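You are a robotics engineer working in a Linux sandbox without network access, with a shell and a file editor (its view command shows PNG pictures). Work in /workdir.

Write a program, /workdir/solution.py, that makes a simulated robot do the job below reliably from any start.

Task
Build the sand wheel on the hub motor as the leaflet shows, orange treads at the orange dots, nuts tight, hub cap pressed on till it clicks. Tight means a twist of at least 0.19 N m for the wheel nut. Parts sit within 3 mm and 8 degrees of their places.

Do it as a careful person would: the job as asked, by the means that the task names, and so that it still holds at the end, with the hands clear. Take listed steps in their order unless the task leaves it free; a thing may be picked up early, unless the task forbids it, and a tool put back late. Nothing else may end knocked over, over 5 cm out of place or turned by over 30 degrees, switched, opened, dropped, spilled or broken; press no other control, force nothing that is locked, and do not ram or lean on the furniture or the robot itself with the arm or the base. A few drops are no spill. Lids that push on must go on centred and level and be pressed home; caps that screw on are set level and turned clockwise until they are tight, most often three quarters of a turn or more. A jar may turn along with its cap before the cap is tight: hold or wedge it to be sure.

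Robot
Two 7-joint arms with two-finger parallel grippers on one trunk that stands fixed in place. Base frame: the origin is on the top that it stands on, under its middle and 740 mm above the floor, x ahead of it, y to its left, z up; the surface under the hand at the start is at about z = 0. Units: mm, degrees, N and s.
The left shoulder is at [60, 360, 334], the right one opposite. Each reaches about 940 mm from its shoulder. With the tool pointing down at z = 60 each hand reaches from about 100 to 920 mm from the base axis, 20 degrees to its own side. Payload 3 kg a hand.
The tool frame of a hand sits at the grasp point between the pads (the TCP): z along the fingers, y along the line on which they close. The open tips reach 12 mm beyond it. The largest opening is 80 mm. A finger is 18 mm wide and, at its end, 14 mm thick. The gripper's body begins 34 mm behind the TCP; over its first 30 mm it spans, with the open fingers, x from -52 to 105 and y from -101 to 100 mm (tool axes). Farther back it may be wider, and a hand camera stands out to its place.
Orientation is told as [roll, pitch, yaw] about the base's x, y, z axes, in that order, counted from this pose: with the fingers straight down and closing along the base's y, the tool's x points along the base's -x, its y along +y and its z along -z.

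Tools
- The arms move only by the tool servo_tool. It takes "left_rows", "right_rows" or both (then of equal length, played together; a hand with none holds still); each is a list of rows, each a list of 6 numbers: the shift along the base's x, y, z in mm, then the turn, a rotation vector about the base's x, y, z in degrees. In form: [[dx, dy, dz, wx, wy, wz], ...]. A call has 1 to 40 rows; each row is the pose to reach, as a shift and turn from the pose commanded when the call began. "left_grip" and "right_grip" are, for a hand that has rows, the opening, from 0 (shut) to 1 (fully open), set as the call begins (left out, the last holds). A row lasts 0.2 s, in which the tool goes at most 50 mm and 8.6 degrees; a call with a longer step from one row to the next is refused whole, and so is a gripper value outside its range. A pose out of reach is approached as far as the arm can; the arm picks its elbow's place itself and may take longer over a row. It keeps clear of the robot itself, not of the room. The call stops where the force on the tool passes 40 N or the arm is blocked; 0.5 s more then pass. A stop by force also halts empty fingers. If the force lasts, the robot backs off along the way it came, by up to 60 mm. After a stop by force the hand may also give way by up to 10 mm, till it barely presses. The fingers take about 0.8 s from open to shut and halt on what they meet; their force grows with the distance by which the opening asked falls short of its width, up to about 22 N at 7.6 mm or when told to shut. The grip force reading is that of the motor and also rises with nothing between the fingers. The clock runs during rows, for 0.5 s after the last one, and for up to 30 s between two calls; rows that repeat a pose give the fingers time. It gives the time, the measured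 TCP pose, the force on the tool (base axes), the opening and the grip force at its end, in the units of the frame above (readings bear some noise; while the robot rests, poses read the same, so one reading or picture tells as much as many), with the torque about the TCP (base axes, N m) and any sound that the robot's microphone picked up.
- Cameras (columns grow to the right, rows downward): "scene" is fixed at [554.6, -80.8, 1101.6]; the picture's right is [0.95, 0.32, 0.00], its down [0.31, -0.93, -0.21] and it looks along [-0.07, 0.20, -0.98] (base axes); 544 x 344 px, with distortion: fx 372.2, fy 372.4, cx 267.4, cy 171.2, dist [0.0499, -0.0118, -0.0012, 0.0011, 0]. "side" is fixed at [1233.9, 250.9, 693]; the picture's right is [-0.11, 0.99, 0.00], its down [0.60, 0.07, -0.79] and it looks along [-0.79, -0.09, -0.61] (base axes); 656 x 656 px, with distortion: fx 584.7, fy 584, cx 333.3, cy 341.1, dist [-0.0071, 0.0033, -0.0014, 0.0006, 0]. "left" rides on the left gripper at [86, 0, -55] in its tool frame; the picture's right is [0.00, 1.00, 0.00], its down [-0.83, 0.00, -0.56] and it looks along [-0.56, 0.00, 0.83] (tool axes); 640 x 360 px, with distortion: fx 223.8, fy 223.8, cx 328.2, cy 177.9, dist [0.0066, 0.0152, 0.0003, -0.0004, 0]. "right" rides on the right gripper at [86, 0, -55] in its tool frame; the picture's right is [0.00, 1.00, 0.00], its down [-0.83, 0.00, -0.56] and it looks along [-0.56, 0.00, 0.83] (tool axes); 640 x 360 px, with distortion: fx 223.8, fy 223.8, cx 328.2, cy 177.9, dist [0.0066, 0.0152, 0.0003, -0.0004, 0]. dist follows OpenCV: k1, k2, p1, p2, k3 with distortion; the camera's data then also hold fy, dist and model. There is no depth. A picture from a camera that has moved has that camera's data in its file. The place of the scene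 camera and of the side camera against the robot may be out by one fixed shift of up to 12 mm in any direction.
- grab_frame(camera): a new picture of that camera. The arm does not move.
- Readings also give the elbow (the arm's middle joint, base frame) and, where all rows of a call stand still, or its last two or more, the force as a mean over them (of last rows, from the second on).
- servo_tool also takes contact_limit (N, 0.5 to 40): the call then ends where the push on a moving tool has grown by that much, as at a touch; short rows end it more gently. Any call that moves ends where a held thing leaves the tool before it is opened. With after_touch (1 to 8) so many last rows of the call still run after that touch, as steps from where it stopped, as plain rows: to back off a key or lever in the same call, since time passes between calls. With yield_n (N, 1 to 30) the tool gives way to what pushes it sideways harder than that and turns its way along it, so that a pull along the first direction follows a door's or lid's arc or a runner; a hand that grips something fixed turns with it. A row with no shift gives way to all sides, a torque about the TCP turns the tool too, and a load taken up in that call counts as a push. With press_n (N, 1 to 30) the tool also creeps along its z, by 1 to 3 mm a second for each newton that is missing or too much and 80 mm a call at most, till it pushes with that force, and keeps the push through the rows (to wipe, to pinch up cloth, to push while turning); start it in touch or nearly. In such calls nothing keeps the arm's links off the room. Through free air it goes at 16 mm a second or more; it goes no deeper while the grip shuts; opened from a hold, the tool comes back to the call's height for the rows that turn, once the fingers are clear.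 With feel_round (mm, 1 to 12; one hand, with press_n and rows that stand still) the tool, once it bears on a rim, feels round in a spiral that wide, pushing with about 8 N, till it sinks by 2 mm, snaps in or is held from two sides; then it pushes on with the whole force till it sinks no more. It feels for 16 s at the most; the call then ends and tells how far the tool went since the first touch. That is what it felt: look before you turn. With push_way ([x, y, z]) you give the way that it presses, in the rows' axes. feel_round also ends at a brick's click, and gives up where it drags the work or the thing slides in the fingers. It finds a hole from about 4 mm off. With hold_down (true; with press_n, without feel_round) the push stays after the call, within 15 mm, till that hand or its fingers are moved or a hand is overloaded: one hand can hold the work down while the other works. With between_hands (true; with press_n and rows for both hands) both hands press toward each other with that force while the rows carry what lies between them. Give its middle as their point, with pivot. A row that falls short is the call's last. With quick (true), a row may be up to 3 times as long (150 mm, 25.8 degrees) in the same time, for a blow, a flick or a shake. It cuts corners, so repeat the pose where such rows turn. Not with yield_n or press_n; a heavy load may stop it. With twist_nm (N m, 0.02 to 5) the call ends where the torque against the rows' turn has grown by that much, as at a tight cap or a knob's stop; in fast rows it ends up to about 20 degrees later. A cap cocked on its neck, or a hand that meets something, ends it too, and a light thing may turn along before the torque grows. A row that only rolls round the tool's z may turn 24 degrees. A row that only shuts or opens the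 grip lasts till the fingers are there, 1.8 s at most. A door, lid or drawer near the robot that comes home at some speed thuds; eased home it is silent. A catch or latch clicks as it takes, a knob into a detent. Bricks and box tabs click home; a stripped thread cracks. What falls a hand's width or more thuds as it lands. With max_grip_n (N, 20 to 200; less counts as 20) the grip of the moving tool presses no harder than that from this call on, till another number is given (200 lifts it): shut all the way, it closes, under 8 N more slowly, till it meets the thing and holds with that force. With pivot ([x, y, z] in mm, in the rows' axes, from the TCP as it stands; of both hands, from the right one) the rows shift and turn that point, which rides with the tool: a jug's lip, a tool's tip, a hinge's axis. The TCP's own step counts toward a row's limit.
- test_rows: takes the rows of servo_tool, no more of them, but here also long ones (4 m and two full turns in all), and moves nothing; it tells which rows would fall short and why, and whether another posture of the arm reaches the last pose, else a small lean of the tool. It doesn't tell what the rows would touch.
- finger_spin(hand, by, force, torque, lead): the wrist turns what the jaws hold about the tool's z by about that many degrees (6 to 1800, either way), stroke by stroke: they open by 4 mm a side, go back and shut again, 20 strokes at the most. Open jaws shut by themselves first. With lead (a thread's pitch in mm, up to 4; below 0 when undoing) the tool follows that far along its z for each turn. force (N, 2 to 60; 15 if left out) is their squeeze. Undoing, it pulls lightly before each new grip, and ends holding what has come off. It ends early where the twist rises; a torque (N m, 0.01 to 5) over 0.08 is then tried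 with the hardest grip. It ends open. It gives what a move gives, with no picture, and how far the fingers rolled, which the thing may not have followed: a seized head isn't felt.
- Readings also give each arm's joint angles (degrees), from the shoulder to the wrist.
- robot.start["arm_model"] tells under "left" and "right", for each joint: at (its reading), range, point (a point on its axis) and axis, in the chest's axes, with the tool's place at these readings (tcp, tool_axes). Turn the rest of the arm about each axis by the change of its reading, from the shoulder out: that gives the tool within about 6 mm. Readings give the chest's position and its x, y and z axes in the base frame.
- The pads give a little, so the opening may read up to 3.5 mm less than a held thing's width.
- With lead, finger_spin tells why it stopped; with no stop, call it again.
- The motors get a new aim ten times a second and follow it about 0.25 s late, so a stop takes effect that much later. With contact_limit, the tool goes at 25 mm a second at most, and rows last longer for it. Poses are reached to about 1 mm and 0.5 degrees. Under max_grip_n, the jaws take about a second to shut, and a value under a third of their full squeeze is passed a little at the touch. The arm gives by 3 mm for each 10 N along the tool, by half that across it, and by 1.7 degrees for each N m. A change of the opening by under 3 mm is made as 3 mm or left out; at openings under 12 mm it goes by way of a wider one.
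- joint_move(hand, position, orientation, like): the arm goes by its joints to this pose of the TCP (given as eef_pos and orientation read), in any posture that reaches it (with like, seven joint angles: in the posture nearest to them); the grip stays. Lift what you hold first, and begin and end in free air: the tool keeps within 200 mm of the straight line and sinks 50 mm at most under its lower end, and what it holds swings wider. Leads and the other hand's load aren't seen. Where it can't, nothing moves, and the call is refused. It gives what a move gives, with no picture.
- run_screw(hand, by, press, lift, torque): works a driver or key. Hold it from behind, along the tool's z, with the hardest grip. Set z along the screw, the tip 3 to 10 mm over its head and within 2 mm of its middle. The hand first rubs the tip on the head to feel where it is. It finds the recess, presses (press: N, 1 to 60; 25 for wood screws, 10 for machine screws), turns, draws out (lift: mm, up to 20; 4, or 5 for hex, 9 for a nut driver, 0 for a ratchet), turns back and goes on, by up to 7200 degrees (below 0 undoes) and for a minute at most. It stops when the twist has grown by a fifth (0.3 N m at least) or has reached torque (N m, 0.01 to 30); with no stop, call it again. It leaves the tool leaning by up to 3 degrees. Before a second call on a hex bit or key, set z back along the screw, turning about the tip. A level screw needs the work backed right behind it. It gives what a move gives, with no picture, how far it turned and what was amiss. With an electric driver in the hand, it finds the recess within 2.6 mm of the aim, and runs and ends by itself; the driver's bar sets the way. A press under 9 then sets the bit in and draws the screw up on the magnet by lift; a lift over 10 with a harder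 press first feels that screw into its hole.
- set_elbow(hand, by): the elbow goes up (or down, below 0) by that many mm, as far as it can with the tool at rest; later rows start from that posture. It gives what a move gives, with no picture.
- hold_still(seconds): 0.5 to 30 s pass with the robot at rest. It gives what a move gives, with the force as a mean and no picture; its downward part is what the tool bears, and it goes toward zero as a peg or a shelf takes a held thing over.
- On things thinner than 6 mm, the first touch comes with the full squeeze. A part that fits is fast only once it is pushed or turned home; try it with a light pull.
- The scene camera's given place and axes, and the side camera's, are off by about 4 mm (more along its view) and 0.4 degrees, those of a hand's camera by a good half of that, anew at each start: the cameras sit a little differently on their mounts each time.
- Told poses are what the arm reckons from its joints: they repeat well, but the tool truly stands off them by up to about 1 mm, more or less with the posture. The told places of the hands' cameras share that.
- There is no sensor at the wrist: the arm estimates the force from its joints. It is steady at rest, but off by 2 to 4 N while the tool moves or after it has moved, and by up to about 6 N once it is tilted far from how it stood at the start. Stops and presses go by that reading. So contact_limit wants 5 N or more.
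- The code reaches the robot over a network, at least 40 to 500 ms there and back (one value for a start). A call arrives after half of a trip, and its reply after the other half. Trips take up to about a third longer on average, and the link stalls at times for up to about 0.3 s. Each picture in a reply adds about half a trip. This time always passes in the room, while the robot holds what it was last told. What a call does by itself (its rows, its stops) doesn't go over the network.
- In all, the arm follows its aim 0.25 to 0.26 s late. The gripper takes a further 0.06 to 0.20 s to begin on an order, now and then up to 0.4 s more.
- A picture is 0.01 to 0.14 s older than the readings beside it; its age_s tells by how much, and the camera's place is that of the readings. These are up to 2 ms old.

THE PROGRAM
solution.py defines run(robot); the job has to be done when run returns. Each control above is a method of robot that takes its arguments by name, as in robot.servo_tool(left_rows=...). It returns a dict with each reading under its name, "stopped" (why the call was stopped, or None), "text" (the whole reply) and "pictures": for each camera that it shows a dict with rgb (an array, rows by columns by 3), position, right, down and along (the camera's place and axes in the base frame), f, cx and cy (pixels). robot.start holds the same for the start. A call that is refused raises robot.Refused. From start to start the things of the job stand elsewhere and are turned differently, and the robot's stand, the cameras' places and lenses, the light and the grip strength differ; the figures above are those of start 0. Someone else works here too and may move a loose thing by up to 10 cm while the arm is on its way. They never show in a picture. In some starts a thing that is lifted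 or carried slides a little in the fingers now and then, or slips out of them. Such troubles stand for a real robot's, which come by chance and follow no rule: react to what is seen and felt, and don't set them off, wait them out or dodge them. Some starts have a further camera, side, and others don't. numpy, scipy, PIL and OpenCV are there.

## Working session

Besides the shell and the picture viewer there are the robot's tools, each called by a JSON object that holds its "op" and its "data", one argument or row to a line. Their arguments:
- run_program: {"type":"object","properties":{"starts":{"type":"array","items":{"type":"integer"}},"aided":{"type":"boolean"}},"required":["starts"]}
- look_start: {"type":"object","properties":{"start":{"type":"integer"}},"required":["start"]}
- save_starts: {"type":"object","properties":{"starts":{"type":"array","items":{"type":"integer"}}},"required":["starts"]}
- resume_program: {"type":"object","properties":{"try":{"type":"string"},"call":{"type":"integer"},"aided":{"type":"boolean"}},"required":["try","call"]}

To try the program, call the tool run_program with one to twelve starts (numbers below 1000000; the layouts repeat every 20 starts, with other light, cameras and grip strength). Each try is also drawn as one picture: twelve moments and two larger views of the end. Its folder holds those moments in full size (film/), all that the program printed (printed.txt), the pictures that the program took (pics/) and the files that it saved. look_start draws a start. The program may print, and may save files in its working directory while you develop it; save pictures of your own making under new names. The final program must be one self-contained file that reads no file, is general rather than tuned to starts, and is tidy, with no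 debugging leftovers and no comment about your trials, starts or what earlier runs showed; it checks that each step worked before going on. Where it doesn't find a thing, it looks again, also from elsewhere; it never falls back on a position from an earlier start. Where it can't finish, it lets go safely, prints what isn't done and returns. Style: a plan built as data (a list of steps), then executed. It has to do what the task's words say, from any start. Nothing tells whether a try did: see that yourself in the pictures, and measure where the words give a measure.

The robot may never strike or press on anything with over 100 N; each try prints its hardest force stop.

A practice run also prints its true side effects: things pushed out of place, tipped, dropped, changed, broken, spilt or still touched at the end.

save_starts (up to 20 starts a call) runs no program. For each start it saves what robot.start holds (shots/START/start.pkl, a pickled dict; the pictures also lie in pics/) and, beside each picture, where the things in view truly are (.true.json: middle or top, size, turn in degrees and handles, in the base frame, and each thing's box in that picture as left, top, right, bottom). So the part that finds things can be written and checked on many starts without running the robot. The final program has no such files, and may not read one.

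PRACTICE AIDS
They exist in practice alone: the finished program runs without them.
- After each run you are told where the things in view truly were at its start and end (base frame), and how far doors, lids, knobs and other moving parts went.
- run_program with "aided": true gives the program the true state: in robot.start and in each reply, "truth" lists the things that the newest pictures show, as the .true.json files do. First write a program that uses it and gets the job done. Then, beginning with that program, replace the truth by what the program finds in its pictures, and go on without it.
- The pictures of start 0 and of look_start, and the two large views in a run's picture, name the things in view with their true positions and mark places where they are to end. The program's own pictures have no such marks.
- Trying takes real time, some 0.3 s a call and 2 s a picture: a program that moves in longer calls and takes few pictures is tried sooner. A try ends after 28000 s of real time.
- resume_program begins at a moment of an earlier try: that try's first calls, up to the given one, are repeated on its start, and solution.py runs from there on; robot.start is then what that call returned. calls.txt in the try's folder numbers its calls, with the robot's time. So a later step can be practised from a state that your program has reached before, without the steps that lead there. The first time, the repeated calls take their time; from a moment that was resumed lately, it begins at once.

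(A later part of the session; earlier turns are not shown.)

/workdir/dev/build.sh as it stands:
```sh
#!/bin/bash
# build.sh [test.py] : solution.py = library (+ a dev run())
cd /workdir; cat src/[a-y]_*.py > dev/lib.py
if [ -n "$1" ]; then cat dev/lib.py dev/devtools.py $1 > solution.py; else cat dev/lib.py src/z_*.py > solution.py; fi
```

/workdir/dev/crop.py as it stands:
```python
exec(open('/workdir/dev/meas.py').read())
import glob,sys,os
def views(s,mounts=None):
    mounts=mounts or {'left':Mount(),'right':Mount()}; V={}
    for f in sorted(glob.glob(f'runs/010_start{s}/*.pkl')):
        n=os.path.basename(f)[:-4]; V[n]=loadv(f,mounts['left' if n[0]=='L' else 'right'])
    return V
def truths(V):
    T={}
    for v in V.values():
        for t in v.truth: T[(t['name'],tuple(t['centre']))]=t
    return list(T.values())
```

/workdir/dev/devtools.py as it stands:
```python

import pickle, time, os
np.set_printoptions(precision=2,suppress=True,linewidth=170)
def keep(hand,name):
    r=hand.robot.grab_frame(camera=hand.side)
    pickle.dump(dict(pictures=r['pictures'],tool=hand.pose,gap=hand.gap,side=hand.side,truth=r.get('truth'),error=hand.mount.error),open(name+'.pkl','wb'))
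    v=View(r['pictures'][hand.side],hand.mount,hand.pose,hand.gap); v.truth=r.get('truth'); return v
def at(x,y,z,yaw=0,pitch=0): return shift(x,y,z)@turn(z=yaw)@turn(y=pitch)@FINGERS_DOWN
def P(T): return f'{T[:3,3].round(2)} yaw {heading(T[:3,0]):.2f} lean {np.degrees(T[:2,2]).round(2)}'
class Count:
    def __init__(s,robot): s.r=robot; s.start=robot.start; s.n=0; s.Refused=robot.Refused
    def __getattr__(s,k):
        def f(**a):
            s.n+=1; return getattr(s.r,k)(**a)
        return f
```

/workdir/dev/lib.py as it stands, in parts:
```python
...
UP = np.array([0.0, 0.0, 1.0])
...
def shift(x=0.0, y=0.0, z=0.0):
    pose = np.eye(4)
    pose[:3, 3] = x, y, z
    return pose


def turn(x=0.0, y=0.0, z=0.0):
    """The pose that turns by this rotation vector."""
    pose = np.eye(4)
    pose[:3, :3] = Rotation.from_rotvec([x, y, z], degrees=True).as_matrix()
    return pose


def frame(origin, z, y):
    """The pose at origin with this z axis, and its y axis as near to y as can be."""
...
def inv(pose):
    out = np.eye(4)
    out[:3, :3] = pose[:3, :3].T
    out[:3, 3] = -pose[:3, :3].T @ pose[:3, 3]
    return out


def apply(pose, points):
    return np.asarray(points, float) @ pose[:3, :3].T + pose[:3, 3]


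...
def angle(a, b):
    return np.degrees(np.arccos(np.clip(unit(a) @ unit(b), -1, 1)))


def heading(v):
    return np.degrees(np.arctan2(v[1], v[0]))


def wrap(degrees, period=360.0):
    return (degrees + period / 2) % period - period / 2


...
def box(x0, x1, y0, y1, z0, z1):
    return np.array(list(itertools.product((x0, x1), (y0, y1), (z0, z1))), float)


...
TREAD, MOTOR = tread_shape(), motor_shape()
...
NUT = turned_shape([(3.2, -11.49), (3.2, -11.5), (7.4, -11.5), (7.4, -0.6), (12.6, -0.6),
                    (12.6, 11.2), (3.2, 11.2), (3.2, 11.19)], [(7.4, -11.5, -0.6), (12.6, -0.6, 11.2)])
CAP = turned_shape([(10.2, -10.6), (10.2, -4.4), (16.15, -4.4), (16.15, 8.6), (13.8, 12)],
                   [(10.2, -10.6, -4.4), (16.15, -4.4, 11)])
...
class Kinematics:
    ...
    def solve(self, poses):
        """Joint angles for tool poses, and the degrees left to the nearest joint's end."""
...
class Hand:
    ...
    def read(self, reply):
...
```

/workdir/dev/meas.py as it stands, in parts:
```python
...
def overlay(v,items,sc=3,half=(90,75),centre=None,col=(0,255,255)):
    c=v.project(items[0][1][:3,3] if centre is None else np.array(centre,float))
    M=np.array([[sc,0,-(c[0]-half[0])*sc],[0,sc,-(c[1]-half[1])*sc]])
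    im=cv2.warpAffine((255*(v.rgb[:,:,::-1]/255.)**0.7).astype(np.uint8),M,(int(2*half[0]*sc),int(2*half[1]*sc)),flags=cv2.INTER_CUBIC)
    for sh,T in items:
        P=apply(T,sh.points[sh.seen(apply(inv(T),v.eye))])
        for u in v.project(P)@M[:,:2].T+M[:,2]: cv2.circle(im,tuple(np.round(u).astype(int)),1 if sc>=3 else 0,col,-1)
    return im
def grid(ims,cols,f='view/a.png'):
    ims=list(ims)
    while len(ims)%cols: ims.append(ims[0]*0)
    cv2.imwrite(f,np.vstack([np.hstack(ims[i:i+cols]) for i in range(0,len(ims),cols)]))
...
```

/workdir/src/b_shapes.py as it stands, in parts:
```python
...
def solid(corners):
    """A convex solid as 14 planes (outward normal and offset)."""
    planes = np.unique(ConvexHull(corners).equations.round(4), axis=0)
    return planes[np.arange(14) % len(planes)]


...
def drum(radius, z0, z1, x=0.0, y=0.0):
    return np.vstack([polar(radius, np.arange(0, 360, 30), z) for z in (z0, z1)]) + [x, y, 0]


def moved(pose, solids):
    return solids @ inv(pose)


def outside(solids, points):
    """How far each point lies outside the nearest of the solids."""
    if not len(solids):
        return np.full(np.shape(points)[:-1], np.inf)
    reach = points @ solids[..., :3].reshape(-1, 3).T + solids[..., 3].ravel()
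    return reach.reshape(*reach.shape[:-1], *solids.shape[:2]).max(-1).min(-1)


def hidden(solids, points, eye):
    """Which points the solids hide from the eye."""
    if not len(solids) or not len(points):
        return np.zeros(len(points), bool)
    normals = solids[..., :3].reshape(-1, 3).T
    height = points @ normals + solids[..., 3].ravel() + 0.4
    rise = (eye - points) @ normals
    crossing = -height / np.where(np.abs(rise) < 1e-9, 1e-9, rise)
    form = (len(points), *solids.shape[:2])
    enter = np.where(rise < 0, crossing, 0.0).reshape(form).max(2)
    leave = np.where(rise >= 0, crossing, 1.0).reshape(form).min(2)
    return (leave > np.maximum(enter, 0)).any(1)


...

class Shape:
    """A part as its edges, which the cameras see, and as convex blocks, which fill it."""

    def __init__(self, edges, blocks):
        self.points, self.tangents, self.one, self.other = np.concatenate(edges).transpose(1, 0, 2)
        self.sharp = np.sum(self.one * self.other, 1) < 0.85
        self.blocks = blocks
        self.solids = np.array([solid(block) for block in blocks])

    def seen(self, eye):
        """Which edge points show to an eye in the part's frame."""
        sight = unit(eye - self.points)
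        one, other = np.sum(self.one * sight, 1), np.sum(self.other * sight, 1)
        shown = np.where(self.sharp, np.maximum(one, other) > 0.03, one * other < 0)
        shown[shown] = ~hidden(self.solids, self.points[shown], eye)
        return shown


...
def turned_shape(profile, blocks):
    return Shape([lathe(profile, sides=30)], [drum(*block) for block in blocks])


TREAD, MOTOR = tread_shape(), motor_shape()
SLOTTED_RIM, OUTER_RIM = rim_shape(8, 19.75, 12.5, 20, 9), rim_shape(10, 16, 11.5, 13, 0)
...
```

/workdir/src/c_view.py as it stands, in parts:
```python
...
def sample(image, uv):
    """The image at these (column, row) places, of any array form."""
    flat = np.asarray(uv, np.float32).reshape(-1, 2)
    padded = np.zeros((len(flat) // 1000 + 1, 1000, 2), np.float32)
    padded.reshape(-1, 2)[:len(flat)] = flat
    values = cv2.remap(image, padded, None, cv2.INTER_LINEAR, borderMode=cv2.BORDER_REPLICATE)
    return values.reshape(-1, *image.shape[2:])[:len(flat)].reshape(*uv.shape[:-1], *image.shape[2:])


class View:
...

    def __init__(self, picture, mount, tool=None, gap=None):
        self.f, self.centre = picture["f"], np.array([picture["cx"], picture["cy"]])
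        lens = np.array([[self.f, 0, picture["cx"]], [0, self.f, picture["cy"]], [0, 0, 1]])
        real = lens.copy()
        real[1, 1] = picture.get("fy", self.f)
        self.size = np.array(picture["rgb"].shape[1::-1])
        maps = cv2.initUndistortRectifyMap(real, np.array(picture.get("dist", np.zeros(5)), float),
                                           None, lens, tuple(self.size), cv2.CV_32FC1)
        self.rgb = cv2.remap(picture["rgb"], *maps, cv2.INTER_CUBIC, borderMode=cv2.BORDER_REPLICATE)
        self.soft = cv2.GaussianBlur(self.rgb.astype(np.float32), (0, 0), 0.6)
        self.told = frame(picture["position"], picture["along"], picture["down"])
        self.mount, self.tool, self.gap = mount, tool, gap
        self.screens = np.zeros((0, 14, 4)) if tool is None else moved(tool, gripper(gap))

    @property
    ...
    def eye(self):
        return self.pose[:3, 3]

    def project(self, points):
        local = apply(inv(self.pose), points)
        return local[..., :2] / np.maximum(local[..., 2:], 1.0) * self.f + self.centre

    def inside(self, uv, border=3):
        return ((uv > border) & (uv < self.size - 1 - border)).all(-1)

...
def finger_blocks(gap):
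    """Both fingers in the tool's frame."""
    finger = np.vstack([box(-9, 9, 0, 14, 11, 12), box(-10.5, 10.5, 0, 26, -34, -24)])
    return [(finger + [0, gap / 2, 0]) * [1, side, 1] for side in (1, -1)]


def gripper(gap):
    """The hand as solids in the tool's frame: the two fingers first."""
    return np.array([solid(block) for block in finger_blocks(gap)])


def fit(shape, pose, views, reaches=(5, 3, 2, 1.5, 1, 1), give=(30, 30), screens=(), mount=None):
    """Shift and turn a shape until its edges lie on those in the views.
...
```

View /workdir/view/a.png

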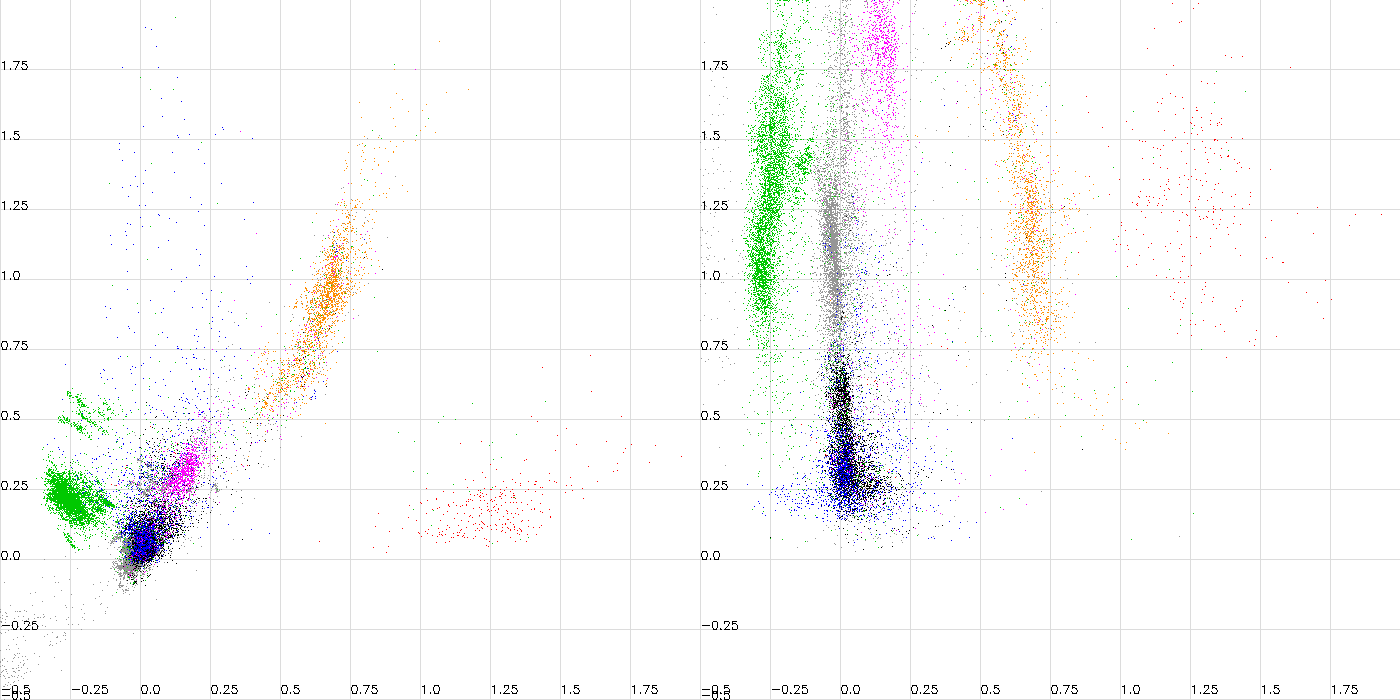

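```bash
cd /workdir && cat > src/d_find.py <<'E'


# ---------------------------------------------------------------- finding things

ORANGE, BLACK, RED, BRASS = range(4)
CELL = 3.0


def ramp(value, none, full):
    return np.clip((value - none) / (full - none), 0, 1)


def tints(view, grey_places):
    """For each pixel, how orange, black, red and brassy it is, judged against the grey board."""
    uv = view.project(grey_places)
    uv = uv[view.inside(uv) & ~hidden(view.screens, grey_places, view.eye)]
    colours = sample(view.soft, uv) if len(uv) > 30 else view.soft[::8, ::8].reshape(-1, 3)
    neutral = np.ptp(colours, axis=1) < 0.3 * colours.max(1)
    grey = np.percentile(colours[neutral], 60, axis=0) if neutral.sum() > 20 else np.full(3, 120.0)
    r, g, b = np.moveaxis(view.soft / grey.astype(np.float32) + 0.02, 2, 0)
    warm, yellow, bright = np.log(r / g), np.log(g / b), np.maximum(r, np.maximum(g, b))
    orange = ramp(warm, 0.27, 0.4) * ramp(yellow / np.maximum(warm, 0.1), 0.55, 0.8)
    red = ramp(warm, 0.45, 0.7) * ramp(yellow / np.maximum(warm, 0.1), 0.7, 0.5)
    black = ramp(bright, 0.75, 0.55) * ramp(np.abs(r - g), 0.12, 0.07) * ramp(np.abs(g - b), 0.2, 0.12)
    brass = ramp(yellow, 0.35, 0.55) * ramp(warm, 0.45, 0.3) * ramp(warm, -0.2, -0.08)
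    return np.dstack([orange, black, red, brass])


def find_discs(view, radius, height, most=4):
    """The likeliest middles of level discs of this size."""
    xs, ys = np.arange(0, 1000, 2.0), np.arange(-300, 400, 2.0)
    uv = view.project(np.stack([*np.meshgrid(xs, ys), np.full((len(ys), len(xs)), height)], -1))
    flat = sample(view.soft, uv)
    dx, dy = cv2.Sobel(flat, cv2.CV_32F, 1, 0), cv2.Sobel(flat, cv2.CV_32F, 0, 1)
    norm = ((dx * dx + dy * dy).sum(2) + 3000) / np.maximum(view.inside(uv), 1e-6)
    span = np.arange(-radius // 2 - 5, radius // 2 + 6) * 2.0
    x, y = np.meshgrid(span, span)
    ring, twice = np.exp(-0.5 * ((np.hypot(x, y) - radius) / 2.5) ** 2), 2 * np.arctan2(y, x)
    votes = (cv2.filter2D((dx * dx - dy * dy).sum(2) / norm, -1, ring * np.cos(twice))
             + cv2.filter2D(2 * (dx * dy).sum(2) / norm, -1, ring * np.sin(twice)))
    rows, columns = np.nonzero(votes == ndimage.maximum_filter(votes, 15))
    best = np.argsort(-votes[rows, columns])[:most]
    return np.c_[xs[columns[best]], ys[rows[best]], np.full(len(best), height)]


def find_level(shape, radius, height, views, headings=range(0, 120, 10)):
    """Places and scores, best first, of a rim or of the motor standing level."""
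    found = []
    for view in views:
        for middle in find_discs(view, radius, height):
            guesses = [fit(shape, shift(*middle) @ turn(z=a), [view], (4, 2, 1), level(4, 5)) for a in headings]
            found.append(fit(shape, max(guesses, key=lambda guess: guess[1])[0], views, give=level(4, 5)))
    return sorted(found, key=lambda guess: -guess[1])


def level(slide, swing, rise=1.5, lean=0.7):
    """How a thing that rests on a level face may stray."""
    return np.diag(np.array([slide, slide, rise, lean, lean, swing], float) ** 2)


class Hull:
    """The cells of a box of space that show in each tint from wherever they are seen."""

    def __init__(self, views, low, high, taken):
        self.low = np.array(low, float)
        form = np.ceil((np.array(high) - self.low) / CELL).astype(int)
        self.cells = (np.moveaxis(np.indices(form), 0, -1) * CELL + self.low).astype(np.float32)
        votes, weight = np.zeros((*form, 4), np.float32), np.zeros(form, np.float32)
        count = np.zeros(form, int)
        for view in views:
            uv = view.project(self.cells)
            shown = view.inside(uv)
            shown[shown] = sample(view.clear, uv[shown]) > 0.5
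            near = 1e4 / np.sum((self.cells[shown] - view.eye) ** 2, 1)
            votes[shown] += near[:, None] * sample(view.tints, uv[shown])
            weight[shown] += near
            count += shown
        self.shares = votes / (weight[..., None] + 1e-9) * (count >= min(3, len(views)))[..., None]
        self.filled = self.shares.sum(3) > 0.72
        self.filled[self.filled] = ~taken(self.cells[self.filled])

    def of(self, kind):
        """The filled cells that have this kind's tints."""
        return self.filled & (self.shares[..., kind.tints].sum(3) > 0.5)

    def drop(self, covers):
        self.filled[self.filled] = ~covers(self.cells[self.filled])

    def seed(self, kind):
        """The middle of the densest lump of this kind's tint, and its bulk against the kind's."""
        cells = (self.filled & (self.shares[..., kind.tints[0]] > 0.5)).astype(np.float32)
        spread = 0.45 * kind.shape.radius / CELL
        density = ndimage.gaussian_filter(cells, spread, mode="constant")
        peak = np.unravel_index(density.argmax(), density.shape)
        return self.cells[peak].astype(float), density[peak] / kind.shape.density(spread * CELL)

    def settle(self, kind, seed):
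        """Poses near the seed, best first, in which the shape lies snugly within the hull."""
        first = np.maximum(((seed - self.low) / CELL).astype(int) - 22, 0)
        cells = np.pad(self.of(kind)[tuple(slice(i, i + 45) for i in first)], 4)
        depth = ndimage.distance_transform_edt(~cells) - ndimage.distance_transform_edt(cells)
        depth = ndimage.gaussian_filter(CELL * (depth - 0.5 * np.sign(depth)), 0.6)
        fields = np.stack([depth, *np.gradient(depth, CELL)], -1)
        spins, places = ATTITUDES.copy(), np.tile(seed, (len(ATTITUDES), 1))
        for _ in range(14):
            arms = kind.shape.corners @ spins.transpose(0, 2, 1)
            index = (arms + places[:, None] - self.low) / CELL - first + 4
            nearest = np.clip(np.round(index).astype(int), 0, np.array(depth.shape) - 1)
            values = fields[nearest[..., 0], nearest[..., 1], nearest[..., 2]]
            normal = values[..., 1:]
            off = values[..., 0] + CELL * np.sum(normal * (index - nearest), 2)
            trust = np.where(off > 0, 1.0, 0.35) / (1 + (off / 4) ** 2)
            slope = np.concatenate([normal, np.radians(np.cross(arms, normal))], 2)
            weighted = (slope * trust[..., None]).transpose(0, 2, 1)
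            step = -np.linalg.solve(weighted @ slope + np.diag([1.0] * 3 + [0.1] * 3),
                                    weighted @ off[..., None])[..., 0]
            places += step[:, :3]
            spins = Rotation.from_rotvec(step[:, 3:], degrees=True).as_matrix() @ spins
        poses = np.tile(np.eye(4), (len(spins), 1, 1))
        poses[:, :3, :3], poses[:, :3, 3] = spins, places
        cost = (np.where(off > 0, 1.0, 0.35) * np.log1p((off / 2.5) ** 2)).mean(1)
        return poses[np.argsort(cost + 9 * (np.linalg.norm(places - seed, axis=1) > 0.7 * kind.shape.radius))]


ATTITUDES = np.array([(turn(z=a) @ inv(frame(np.zeros(3), up, [0.3, 0.5, 0.81])))[:3, :3]
                      for up in itertools.product((-1, 0, 1), repeat=3) if any(up) for a in range(0, 360, 30)])


def tint_share(kind, pose, views, screens=()):
    """How much of the shape's skin shows in the tints that it has."""
    shape, right, total = kind.shape, 0.0, 5.0
    for view in views:
        points = apply(pose, shape.skin)
        uv = view.project(points)
        shown = view.inside(uv) & ~hidden(shape.solids, shape.skin, apply(inv(pose), view.eye), 2.5)
        shown &= (sample(view.clear, uv) > 0.5) & ~hidden(screens, points, view.eye)
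        tint = np.where(shape.skin[shown, 2] < 0, kind.tints[-1], kind.tints[0])
        right += sample(view.tints, uv[shown])[np.arange(len(tint)), tint].sum()
        total += len(tint)
    return right / total


def nearest_views(views, place, most=5):
    showing = [v for v in views if v.inside(v.project(place), 10) and sample(v.clear, v.project(place)) > 0.5]
    return sorted(showing, key=lambda view: np.linalg.norm(view.eye - place))[:most]


def identify(kind, guesses, views, screens, tries=8):
    """The pose, from among the first few different guesses, that agrees best with the views."""
    views = nearest_views(views, guesses[0][:3, 3])
    if not views:
        return guesses[0], 0.0
    tried, found = [], []
    for guess in guesses:
        if len(tried) < tries and all(kind.shape.differs(guess, other) > 9 for other in tried):
            tried.append(guess)
            pose, score = fit(kind.shape, guess, views, (4, 2.5, 1.5, 1), (5, 12), screens)
            found.append((pose, score * tint_share(kind, pose, views, screens)))
    pose = max(found, key=lambda guess: guess[1])[0]
    pose, score = fit(kind.shape, pose, views, (2.5, 1.5, 1, 1), (5, 12), screens)
    return pose, score * tint_share(kind, pose, views, screens)
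E
python3 - <<'E'
s=open('/workdir/src/b_shapes.py').read()
s=s.replace('''def hidden(solids, points, eye):
    """Which points the solids hide from the eye."""''','''def hidden(solids, points, eye, pared=0.4):
    """Which points the solids, pared down a little, hide from the eye."""''').replace("solids[..., 3].ravel() + 0.4","solids[..., 3].ravel() + pared")
a=s.index("class Shape:"); b=s.index("    def seen(")
s=s[:a]+'''def spaced(points, pitch):
    """One of the points from each cube of this size."""
    return points[np.unique(np.round(points / pitch), axis=0, return_index=True)[1]]


class Shape:
    """A part as its edges, which the cameras see, and as convex blocks, which fill it."""

    def __init__(self, edges, blocks, round_part=False):
        self.points, self.tangents, self.one, self.other = np.concatenate(edges).transpose(1, 0, 2)
        self.sharp = np.sum(self.one * self.other, 1) < 0.85
        self.blocks, self.round_part = blocks, round_part
        self.solids = np.array([solid(block) for block in blocks])
        self.radius = np.linalg.norm(np.vstack(blocks), axis=1).max()
        self.corners = spaced(self.points[self.sharp], self.radius / 4)
        self.pitch = self.radius / 14
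        span = np.arange(-14, 14.5) * self.pitch
        cells = np.stack(np.meshgrid(span, span, span), -1).reshape(-1, 3)
        depth = outside(self.solids, cells)
        self.filling = cells[depth < 0]
        self.skin = spaced(cells[(depth < -0.8) & (depth > -2.4)], 4)

    def density(self, spread):
        """How full the space round its middle is, under a bell of this width."""
        bell = np.exp(-0.5 * np.sum((self.filling / spread) ** 2, 1))
        return bell.sum() * (self.pitch / spread / np.sqrt(2 * np.pi)) ** 3

    def differs(self, one, other):
        """By how many mm two poses differ, at the shape's ends."""
        ends = self.radius * (np.array([UP, -UP]) if self.round_part else np.vstack([np.eye(3), -np.eye(3)]))
        return np.linalg.norm(apply(one, ends) - apply(other, ends), axis=1).max()

'''+s[b:]
s=s.replace("[drum(*block) for block in blocks])","[drum(*block) for block in blocks], True)")
open('/workdir/src/b_shapes.py','w').write(s)
s=open('/workdir/src/c_view.py').read()
s=s.replace('''        self.screens = np.zeros((0, 14, 4)) if tool is None else moved(tool, gripper(gap))
''','''        self.screens = moved(tool, gripper(gap))
        self.tints = None
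        self.clear = np.ones(self.rgb.shape[:2], np.float32)
        for block in finger_blocks(gap):
            shade = cv2.convexHull(self.project(apply(tool, block)).round().astype(np.int32))
            cv2.fillConvexPoly(self.clear, shade, 0)
            cv2.polylines(self.clear, [shade], True, 0, 12)
''').replace("mount, tool=None, gap=None","mount, tool, gap")
open('/workdir/src/c_view.py','w').write(s)
E
dev/build.sh dev/t8.py; cat > dev/f1.py <<'E'
exec(open('/workdir/dev/crop.py').read())
import time
ims=[]
for s in (1,2,3,5,8,9,11,13,14,15,16,19):
    V=views(s); T={t['name']:t for t in truths(V)}; t0=time.time(); o=f'{s} '
    for n,sh,r,z,h in(('hub motor',MOTOR,54.5,57,range(0,360,10)),('slotted rim',SLOTTED_RIM,82,19,range(0,120,10)),('outer rim',OUTER_RIM,82,21,range(0,120,10))):
        f=find_level(sh,r,z,[V['R0']],h); p=f[0][0]
        o+=f"| {n} {(p[:2,3]-T[n]['centre'][:2]).round(1)} {wrap(heading(p[:3,0])-T[n]['yaw']-30,120):.1f} {heading(p[:3,0]):.0f} {np.round([x[1] for x in f],2)}"
    print(o,round(time.time()-t0,1))
    v=V['Rs2']; g=np.c_[np.random.uniform(100,800,400),np.random.uniform(-120,185,400),[11]*400]; t=tints(v,g)
    if s in(2,11,14): ims+=[v.rgb[:,:,::-1],((t@np.array([[0,140,255],[255,255,255],[0,0,255],[0,255,0]]))*(.5+.5*v.clear[...,None])+40*(1-v.clear[...,None])).clip(0,255).astype(np.uint8)]
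grid(ims,2)
E
python3 dev/f1.py
```

```text
1 | hub motor [-1.  -0.2] -0.0 90 [0.67 0.25 0.24 0.23]| slotted rim [-0.4 -0.8] 0.0 69 [0.8  0.38 0.22 0.22]| outer rim [510.3   2.1] -6.1 69 [0.67 0.58 0.19 0.19] 2.8
2 | hub motor [ 0.3 -0.7] -0.0 90 [0.59 0.24 0.22 0.22]| slotted rim [ 0.9 -1.1] -0.1 110 [0.73 0.32 0.19 0.18]| outer rim [524.   -1.3] 35.0 110 [0.62 0.5  0.19 0.17] 2.5
3 | hub motor [-0.3 -3.7] -0.1 90 [0.57 0.25 0.23 0.22]| slotted rim [ 2.4 -3.8] 0.0 110 [0.79 0.33 0.23 0.22]| outer rim [527.   -3.7] 35.0 110 [0.67 0.56 0.23 0.2 ] 3.0
5 | hub motor [-1.6 -3.1] 0.0 90 [0.59 0.22 0.2  0.18]| slotted rim [-1.4 -3.7] -0.2 25 [0.73 0.33 0.19 0.19]| outer rim [572.9 -63.7] -50.1 25 [0.58 0.51 0.19 0.17] 3.0
8 | hub motor [ 0.7 -0.9] -0.2 90 [0.68 0.25 0.24 0.2 ]| slotted rim [ 1.3 -1.8] -0.4 89 [0.8  0.37 0.21 0.2 ]| outer rim [541.    4.2] -55.2 89 [0.66 0.59 0.21 0.19] 3.0
9 | hub motor [-0.1  0.2] 0.1 90 [0.58 0.24 0.22 0.2 ]| slotted rim [ 0.6 -0.5] -0.2 57 [0.74 0.35 0.2  0.19]| outer rim [543.2  -2.6] -18.2 57 [0.61 0.51 0.22 0.18] 3.1
11 | hub motor [-1.6 -0.4] -0.1 90 [0.65 0.22 0.22 0.22]| slotted rim [-0.8 -1.4] -0.2 110 [0.76 0.34 0.24 0.16]| outer rim [523.   -1.4] 34.8 110 [0.63 0.54 0.19 0.16] 3.5
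13 | hub motor [-0.1 -1.6] 0.4 90 [0.61 0.23 0.21 0.21]| slotted rim [ 1.1 -0.6] 0.2 110 [0.76 0.34 0.19 0.18]| outer rim [524.8  -0.6] 35.3 110 [0.64 0.54 0.2  0.18] 3.2
14 | hub motor [ 0.2 -5.2] -0.0 90 [0.67 0.28 0.25 0.24]| slotted rim [ 0.7 -5.8] -0.0 110 [0.8  0.39 0.22 0.22]| outer rim [524.5  -5.9] 35.0 110 [0.68 0.58 0.23 0.22] 2.9
15 | hub motor [0.4 1.6] 0.2 90 [0.7  0.25 0.24 0.23]| slotted rim [1.6 2.1] 0.2 110 [0.8  0.37 0.22 0.21]| outer rim [525.5   2.1] 35.2 110 [0.68 0.59 0.22 0.21] 3.0
16 | hub motor [1.9 0.2] -0.4 90 [0.67 0.23 0.22 0.22]| slotted rim [ 1.8 -1.5] -0.4 110 [0.78 0.36 0.21 0.17]| outer rim [525.3  -1.6] 34.7 110 [0.64 0.57 0.22 0.17] 3.1
19 | hub motor [ 0.6 -2.2] -0.1 90 [0.65 0.24 0.24 0.22]| slotted rim [ 1.  -2.3] -0.1 110 [0.77 0.36 0.22 0.19]| outer rim [524.1  -2.5] 35.0 110 [0.64 0.54 0.22 0.19] 3.3
```

View /workdir/view/a.png

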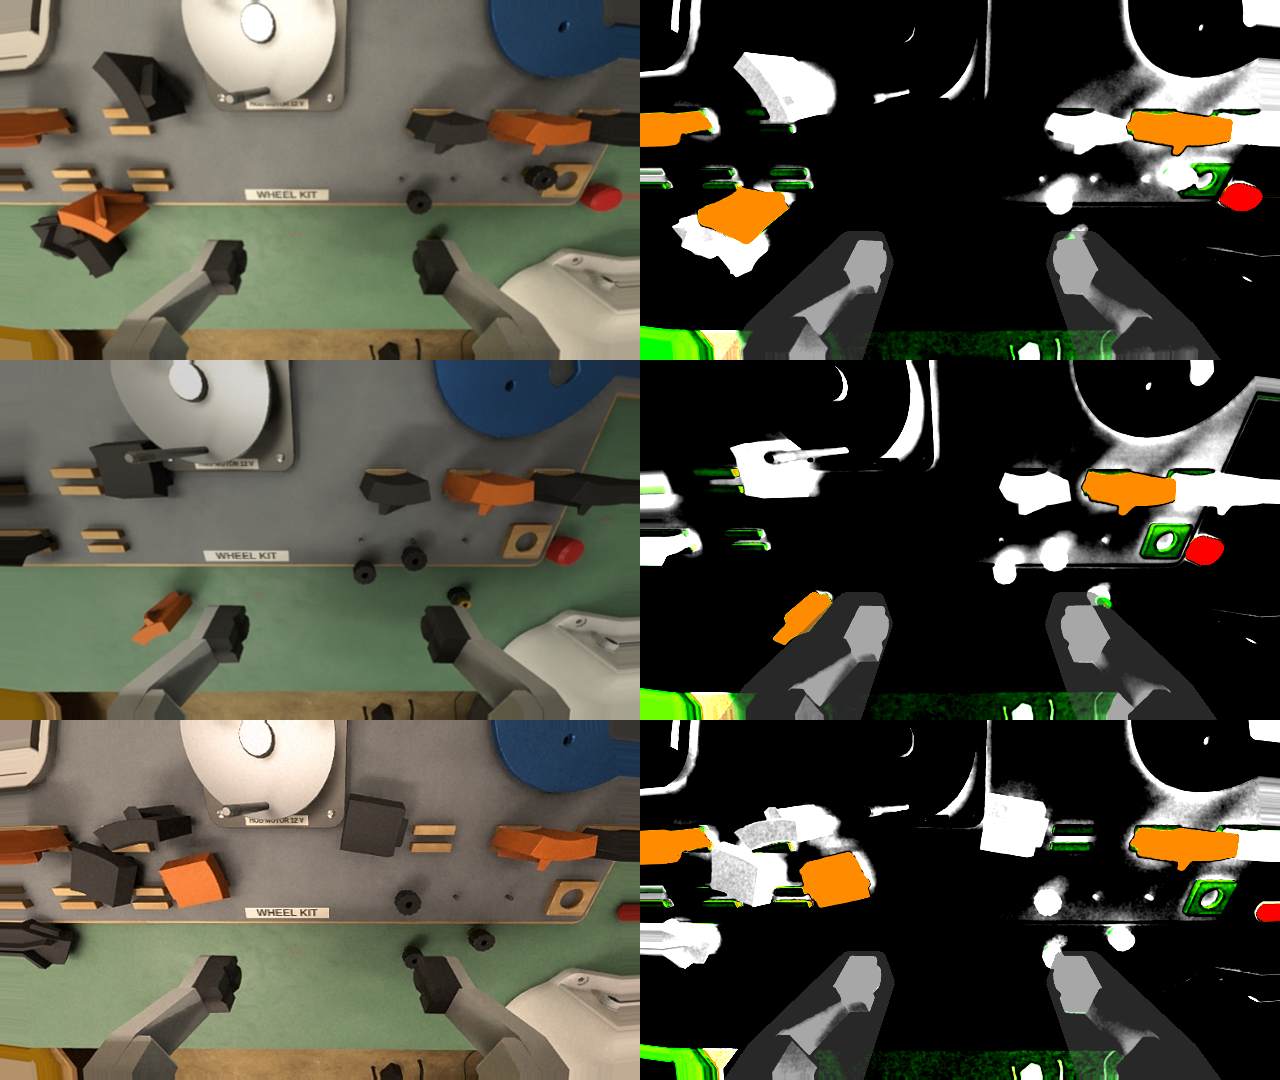

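```bash
cd /workdir && cat >> src/d_find.py <<'E'


def find_parts(wanted, views, low, high, taken, screens):
    """Up to the wanted number of each kind within a box of space, as (kind, pose, score)."""
    hull, found = Hull(views, low, high, taken), []
    for kind, number in wanted.items():
        good, filled = [], hull.filled.copy()
        for _ in range(2 * number + 3):
            seed, bulk = hull.seed(kind)
            if bulk < 0.3 or (len(good) >= number and bulk < 0.8):
                break
            known = np.concatenate([screens] + [moved(pose, k.shape.solids) for k, pose, _ in found + good])
            pose, score = identify(kind, hull.settle(kind, seed), views, known)
            TRACE.append((kind, seed, bulk, pose, score))
            hull.drop(lambda cells: np.linalg.norm(cells - seed, axis=1) < 0.35 * kind.shape.radius)
            if score > 0.2 and outside(known, apply(pose, kind.shape.skin)).min() > -3:
                good.append((kind, pose, score))
                hull.drop(lambda cells: outside(moved(pose, kind.shape.solids), cells) < 4)
        hull.filled = filled
        for _, pose, score in sorted(good, key=lambda guess: -guess[2])[:number]:
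            found.append((kind, pose, score))
            hull.drop(lambda cells: outside(moved(pose, kind.shape.solids), cells) < 4)
    return found
TRACE=[]
E
dev/build.sh dev/t8.py; cat > dev/f2.py <<'E'
exec(open('/workdir/dev/crop.py').read())
import time
@dataclass(eq=False)
class K: name:str; shape:object; tints:list
KO,KB,KN,KC=K('orange tread',TREAD,[ORANGE]),K('black tread',TREAD,[BLACK]),K('wheel nut',NUT,[BLACK,BRASS]),K('hub cap',CAP,[RED])
ims=[]
for s in map(int,sys.argv[1:]):
    V=views(s); TT=truths(V); T={t['name']:t for t in TT}; t0=time.time()
    mot=shift(*T['hub motor']['centre'][:2],57)@turn(z=90)
    for side in 'LR':
        vs=[v for n,v in V.items() if n[0]==side]; mot2,sc=fit(MOTOR,mot,vs,(8,5,3,2,1,1),(0.5,.2),mount=vs[0].mount)
    rims=[(sh,fit(sh,shift(*T[n]['centre'][:2],z)@turn(z=T[n]['yaw']+30),[V['R0']])[0]) for n,sh,z in(('slotted rim',SLOTTED_RIM,19),('outer rim',OUTER_RIM,21))]
    screens=np.concatenate([moved(p,sh.solids) for sh,p in rims+[(MOTOR,mot)]]+[[solid(drum(70,0,600,15,0)),solid(drum(85,0,300,60,360))]])
    x=mot[0,3]; board=np.array([solid(box(x-356,x+356,-128,190,-5,11))])
    g=np.stack(np.meshgrid(np.arange(x-350,x+350,20),np.arange(-120,185,20),[11]),-1).reshape(-1,3)
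    for v in V.values(): v.tints=tints(v,g)
    TRACE.clear()
    F=find_parts({KO:3,KC:1,KB:6,KN:3},list(V.values()),(0,-120,1.5),(930,330,75),lambda c:(outside(screens,c)<4)|(outside(board,c)<0),screens)
    bad=[]; sc=[]; er=[]
    for t in TT:
        if t['name'] not in('orange tread','black tread','wheel nut','hub cap'): continue
        c=[(np.linalg.norm(apply(p,[3.6,0,-3.85] if k.shape is TREAD else [0,0,0])-t['centre']),angle(p[:3,2],UP),q,p) for k,p,q in F if k.name==t['name']]
        d,tl,q,p=min(c,key=lambda x:x[0]) if c else (99,0,0,None)
        dy=abs(wrap(heading(p[:3,0])-t['yaw'])) if 'tread' in t['name'] and t['tilt']<20 and p is not None else 0
        if d>3 or abs(tl-t['tilt'])>6 or dy>5:
            bad.append(f"{t['name']} {t['centre']} t{t['tilt']}: d{d:.0f} t{tl:.0f} dy{dy:.0f} q{q:.2f}")
            cc=np.array(t['centre']); vs=nearest_views(list(V.values()),cc,4); row=[overlay(v,[(k.shape,p) for k,p,q in F],2.5,(55,45),cc) for v in vs]; ims+=(row+[row[0]*0]*4)[:4]
        else: sc.append(q); er.append(d)
    print(s,f'{time.time()-t0:.0f}s n{len(TRACE)} min {min(sc):.2f} err {np.mean(er):.1f} {max(er):.1f} rejected',np.round([x[4] for x in TRACE if not any(x[3] is f[1] for f in F)],2),bad)
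if ims: grid(ims[:28],4)
E
python3 dev/f2.py 1 2 3 5 8 9 > /tmp/a.txt & python3 dev/f2.py 11 13 14 15 16 19; wait; cat /tmp/a.txt
```

```text
Traceback (most recent call last):
  File "/workdir/dev/f2.py", line 18, in <module>
    F=find_parts({KO:3,KC:1,KB:6,KN:3},list(V.values()),(0,-120,1.5),(930,330,75),lambda c:(outside(screens,c)<4)|(outside(board,c)<0),screens)
  File "<string>", line 578, in find_parts
  File "<string>", line 554, in identify
  File "<string>", line 548, in nearest_views
  File "<string>", line 285, in sample
TypeError: reshape() takes exactly 1 argument (0 given)
Traceback (most recent call last):
  File "/workdir/dev/f2.py", line 18, in <module>
    F=find_parts({KO:3,KC:1,KB:6,KN:3},list(V.values()),(0,-120,1.5),(930,330,75),lambda c:(outside(screens,c)<4)|(outside(board,c)<0),screens)
  File "<string>", line 578, in find_parts
  File "<string>", line 554, in identify
  File "<string>", line 548, in nearest_views
  File "<string>", line 285, in sample
TypeError: reshape() takes exactly 1 argument (0 given)
```

```bash
cd /workdir && sed -i 's/\[:len(flat)\].reshape(\*uv.shape\[:-1\], \*image.shape\[2:\])/[:len(flat)].reshape(uv.shape[:-1] + image.shape[2:])/' src/c_view.py && dev/build.sh dev/t8.py; export OMP_NUM_THREADS=1 OPENBLAS_NUM_THREADS=1; python3 dev/f2.py 1 2 3 5 8 9 > /tmp/a.txt & python3 dev/f2.py 11 13 14 15 16 19; wait; cat /tmp/a.txt
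```

```text
11 22s n22 min 0.53 err 0.7 2.1 rejected [0.2  0.09 0.15 0.17 0.15 0.14 0.1  0.14 0.1  0.13] ['black tread [180.0, 89.0, 41.0] t0: d5 t101 dy5 q0.25', 'wheel nut [361.0, 186.0, 23.0] t0: d57 t1 dy0 q0.58', 'wheel nut [228.0, 238.0, 12.0] t180: d106 t1 dy0 q0.58']
13 31s n27 min 0.48 err 1.1 2.3 rejected [0.15 0.09 0.15 0.13 0.09 0.1  0.1  0.14 0.15 0.09 0.14 0.17 0.12 0.13 0.18 0.09] ['black tread [130.0, 89.0, 41.0] t0: d14 t179 dy174 q0.22', 'wheel nut [315.0, 241.0, 12.0] t0: d131 t1 dy0 q0.55', 'wheel nut [245.0, 252.0, 12.0] t180: d82 t1 dy0 q0.55']
14 27s n25 min 0.50 err 0.8 1.2 rejected [0.24 0.2  0.15 0.17 0.14 0.14 0.15 0.11 0.15 0.1  0.14 0.26 0.15] ['black tread [130.0, 89.0, 41.0] t0: d13 t177 dy173 q0.24', 'wheel nut [315.0, 152.0, 23.0] t0: d87 t2 dy0 q0.54', 'hub cap [33.0, 172.0, 12.0] t180: d3 t2 dy0 q0.42']
15 33s n28 min 0.33 err 0.9 1.7 rejected [0.18 0.18 0.18 0.17 0.16 0.18 0.1  0.17 0.16 0.16 0.18 0.17 0.08 0.14 0.11 0.14] ['black tread [775.0, 243.0, 24.0] t90: d8 t175 dy0 q0.25', 'black tread [731.0, 245.0, 14.0] t90: d19 t95 dy0 q0.20', 'black tread [130.0, 89.0, 41.0] t0: d13 t178 dy175 q0.23', 'wheel nut [310.0, 132.0, 23.0] t0: d116 t1 dy0 q0.57', 'wheel nut [240.0, 202.0, 12.0] t0: d68 t1 dy0 q0.57']
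16 30s n25 min 0.47 err 1.0 1.4 rejected [0.14 0.19 0.2  0.17 0.16 0.09 0.12 0.16 0.18 0.19 0.12 0.15] ['black tread [738.0, 189.0, 23.0] t103: d5 t102 dy0 q0.27', 'black tread [180.0, 89.0, 41.0] t0: d6 t90 dy18 q0.23', 'wheel nut [349.0, 163.0, 23.0] t0: d4 t84 dy0 q0.26']
19 39s n29 min 0.52 err 1.0 2.0 rejected [0.21 0.2  0.19 0.12 0.21 0.11 0.11 0.15 0.15 0.15 0.18 0.17 0.1  0.2  0.18 0.13 0.15 0.1  0.17] ['black tread [772.0, 139.0, 32.0] t80: d7 t100 dy0 q0.46', 'black tread [130.0, 89.0, 41.0] t0: d15 t178 dy177 q0.23', 'wheel nut [275.0, 224.0, 12.0] t0: d99 t0 dy0 q0.00', 'wheel nut [255.0, 152.0, 23.0] t0: d99 t0 dy0 q0.00', 'wheel nut [183.0, 230.0, 13.0] t90: d99 t0 dy0 q0.00']
1 34s n30 min 0.53 err 0.9 1.5 rejected [0.11 0.27 0.15 0.13 0.11 0.14 0.12 0.14 0.16 0.09 0.1  0.1  0.16 0.15 0.13 0.1  0.13 0.17 0.15] ['black tread [130.0, 89.0, 41.0] t0: d13 t170 dy174 q0.22', 'wheel nut [278.0, 203.0, 12.0] t0: d476 t8 dy0 q0.23', 'wheel nut [230.0, 130.0, 23.0] t0: d532 t8 dy0 q0.23', 'wheel nut [208.0, 221.0, 12.0] t0: d545 t8 dy0 q0.23']
2 31s n28 min 0.49 err 1.1 1.8 rejected [0.14 0.12 0.16 0.16 0.14 0.1  0.15 0.15 0.1  0.14 0.11 0.15 0.14 0.17 0.12 0.16 0.12] ['black tread [130.0, 89.0, 41.0] t0: d8 t66 dy164 q0.20', 'wheel nut [297.0, 174.0, 23.0] t0: d130 t2 dy0 q0.54', 'wheel nut [258.0, 249.0, 12.0] t0: d138 t2 dy0 q0.54']
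3 31s n27 min 0.26 err 1.6 1.9 rejected [0.19 0.18 0.13 0.14 0.22 0.21 0.13 0.13 0.1  0.16 0.19 0.17 0.16 0.16 0.09 0.16 0.13] ['black tread [770.0, 89.0, 41.0] t0: d3 t2 dy2 q0.33', 'black tread [556.0, 39.0, 40.0] t0: d9 t0 dy0 q0.42', 'orange tread [599.0, 212.0, 29.0] t0: d4 t0 dy1 q0.39', 'black tread [866.0, 189.0, 15.0] t90: d8 t92 dy0 q0.27', 'black tread [655.0, 225.0, 14.0] t90: d6 t89 dy0 q0.35', 'orange tread [213.0, 89.0, 41.0] t0: d4 t0 dy0 q0.35', 'black tread [130.0, 89.0, 41.0] t0: d11 t10 dy173 q0.22', 'wheel nut [302.0, 181.0, 23.0] t0: d99 t0 dy0 q0.00', 'wheel nut [277.0, 128.0, 23.0] t0: d99 t0 dy0 q0.00', 'wheel nut [218.0, 252.0, 12.0] t0: d99 t0 dy0 q0.00', 'hub cap [138.0, 247.0, 12.0] t180: d6 t56 dy0 q0.27']
5 35s n28 min 0.41 err 1.0 2.5 rejected [0.15 0.17 0.11 0.17 0.12 0.1  0.18 0.17 0.1  0.19 0.1  0.19 0.14 0.11 0.09 0.13] ['black tread [765.0, 210.0, 29.0] t0: d3 t1 dy0 q0.43', 'black tread [130.0, 89.0, 41.0] t0: d11 t169 dy172 q0.20', 'wheel nut [315.0, 152.0, 23.0] t0: d4 t1 dy0 q0.26', 'wheel nut [253.0, 248.0, 12.0] t0: d84 t3 dy0 q0.41', 'hub cap [43.0, 138.0, 12.0] t180: d5 t74 dy0 q0.24']
8 34s n28 min 0.51 err 0.9 1.9 rejected [0.16 0.14 0.19 0.14 0.19 0.19 0.19 0.19 0.19 0.15 0.17 0.15 0.1  0.15 0.16 0.15] ['orange tread [621.0, 224.0, 18.0] t104: d5 t31 dy0 q0.20', 'black tread [660.0, 199.0, 33.0] t55: d16 t102 dy0 q0.22', 'black tread [130.0, 89.0, 41.0] t0: d10 t171 dy174 q0.21', 'wheel nut [312.0, 235.0, 12.0] t0: d103 t54 dy0 q0.30', 'wheel nut [239.0, 159.0, 23.0] t0: d5 t54 dy0 q0.30']
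9 33s n29 min 0.38 err 1.2 2.7 rejected [0.19 0.49 0.22 0.49 0.49 0.49 0.49 0.49 0.49 0.49 0.49 0.15 0.2  0.18 0.12 0.18 0.14] ['orange tread [685.0, 88.0, 41.0] t0: d6 t15 dy4 q0.27', 'black tread [770.0, 89.0, 41.0] t0: d29 t105 dy62 q0.21', 'black tread [729.0, 115.0, 31.0] t71: d24 t105 dy0 q0.21', 'black tread [736.0, 239.0, 14.0] t90: d3 t88 dy0 q0.41', 'black tread [130.0, 89.0, 41.0] t0: d11 t88 dy170 q0.23', 'wheel nut [315.0, 152.0, 23.0] t0: d5 t55 dy0 q0.29', 'wheel nut [277.0, 220.0, 12.0] t0: d60 t2 dy0 q0.55']
```

```bash
cd /workdir && cat > dev/f3.py <<'E'
src=open('/workdir/dev/f2.py').read().split("    TRACE.clear()")[0]
exec(src+'''
    H=Hull(list(V.values()),(0,-120,1.5),(930,330,75),lambda c:(outside(screens,c)<4)|(outside(board,c)<0))
    top=(H.of(KB)*np.arange(1,H.filled.shape[2]+1)).sum(2)/H.of(KB).sum(2).clip(1)*0+H.of(KB).sum(2)
    im=cv2.applyColorMap((top.T[::-1]*12).clip(0,255).astype(np.uint8),cv2.COLORMAP_JET); im=cv2.resize(im,(1240,600),interpolation=0)[:440]
    for t in TT: cv2.putText(im,t['name'][0],(int(t['centre'][0]*4/3),int((330-t['centre'][1])*4/3)),0,.5,(255,255,255))
    ims.append(im)
    if len(ims)==1:
        vs=nearest_views(list(V.values()),np.array([130,89,41.]),4); print([v.eye for v in vs]); ims.append(cv2.resize(np.hstack([overlay(v,[],3,(55,55),(130,89,41)) for v in vs]),(1240,310)))
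cv2.imwrite('view/a.png',np.vstack(ims))
''')
E
python3 dev/f3.py 1 19
```

```text
[array([199.47, -10.91, 224.16]), array([294.91,  38.49, 248.09]), array([310.49, -56.07, 183.75]), array([399.53,  44.36, 247.99])]
```

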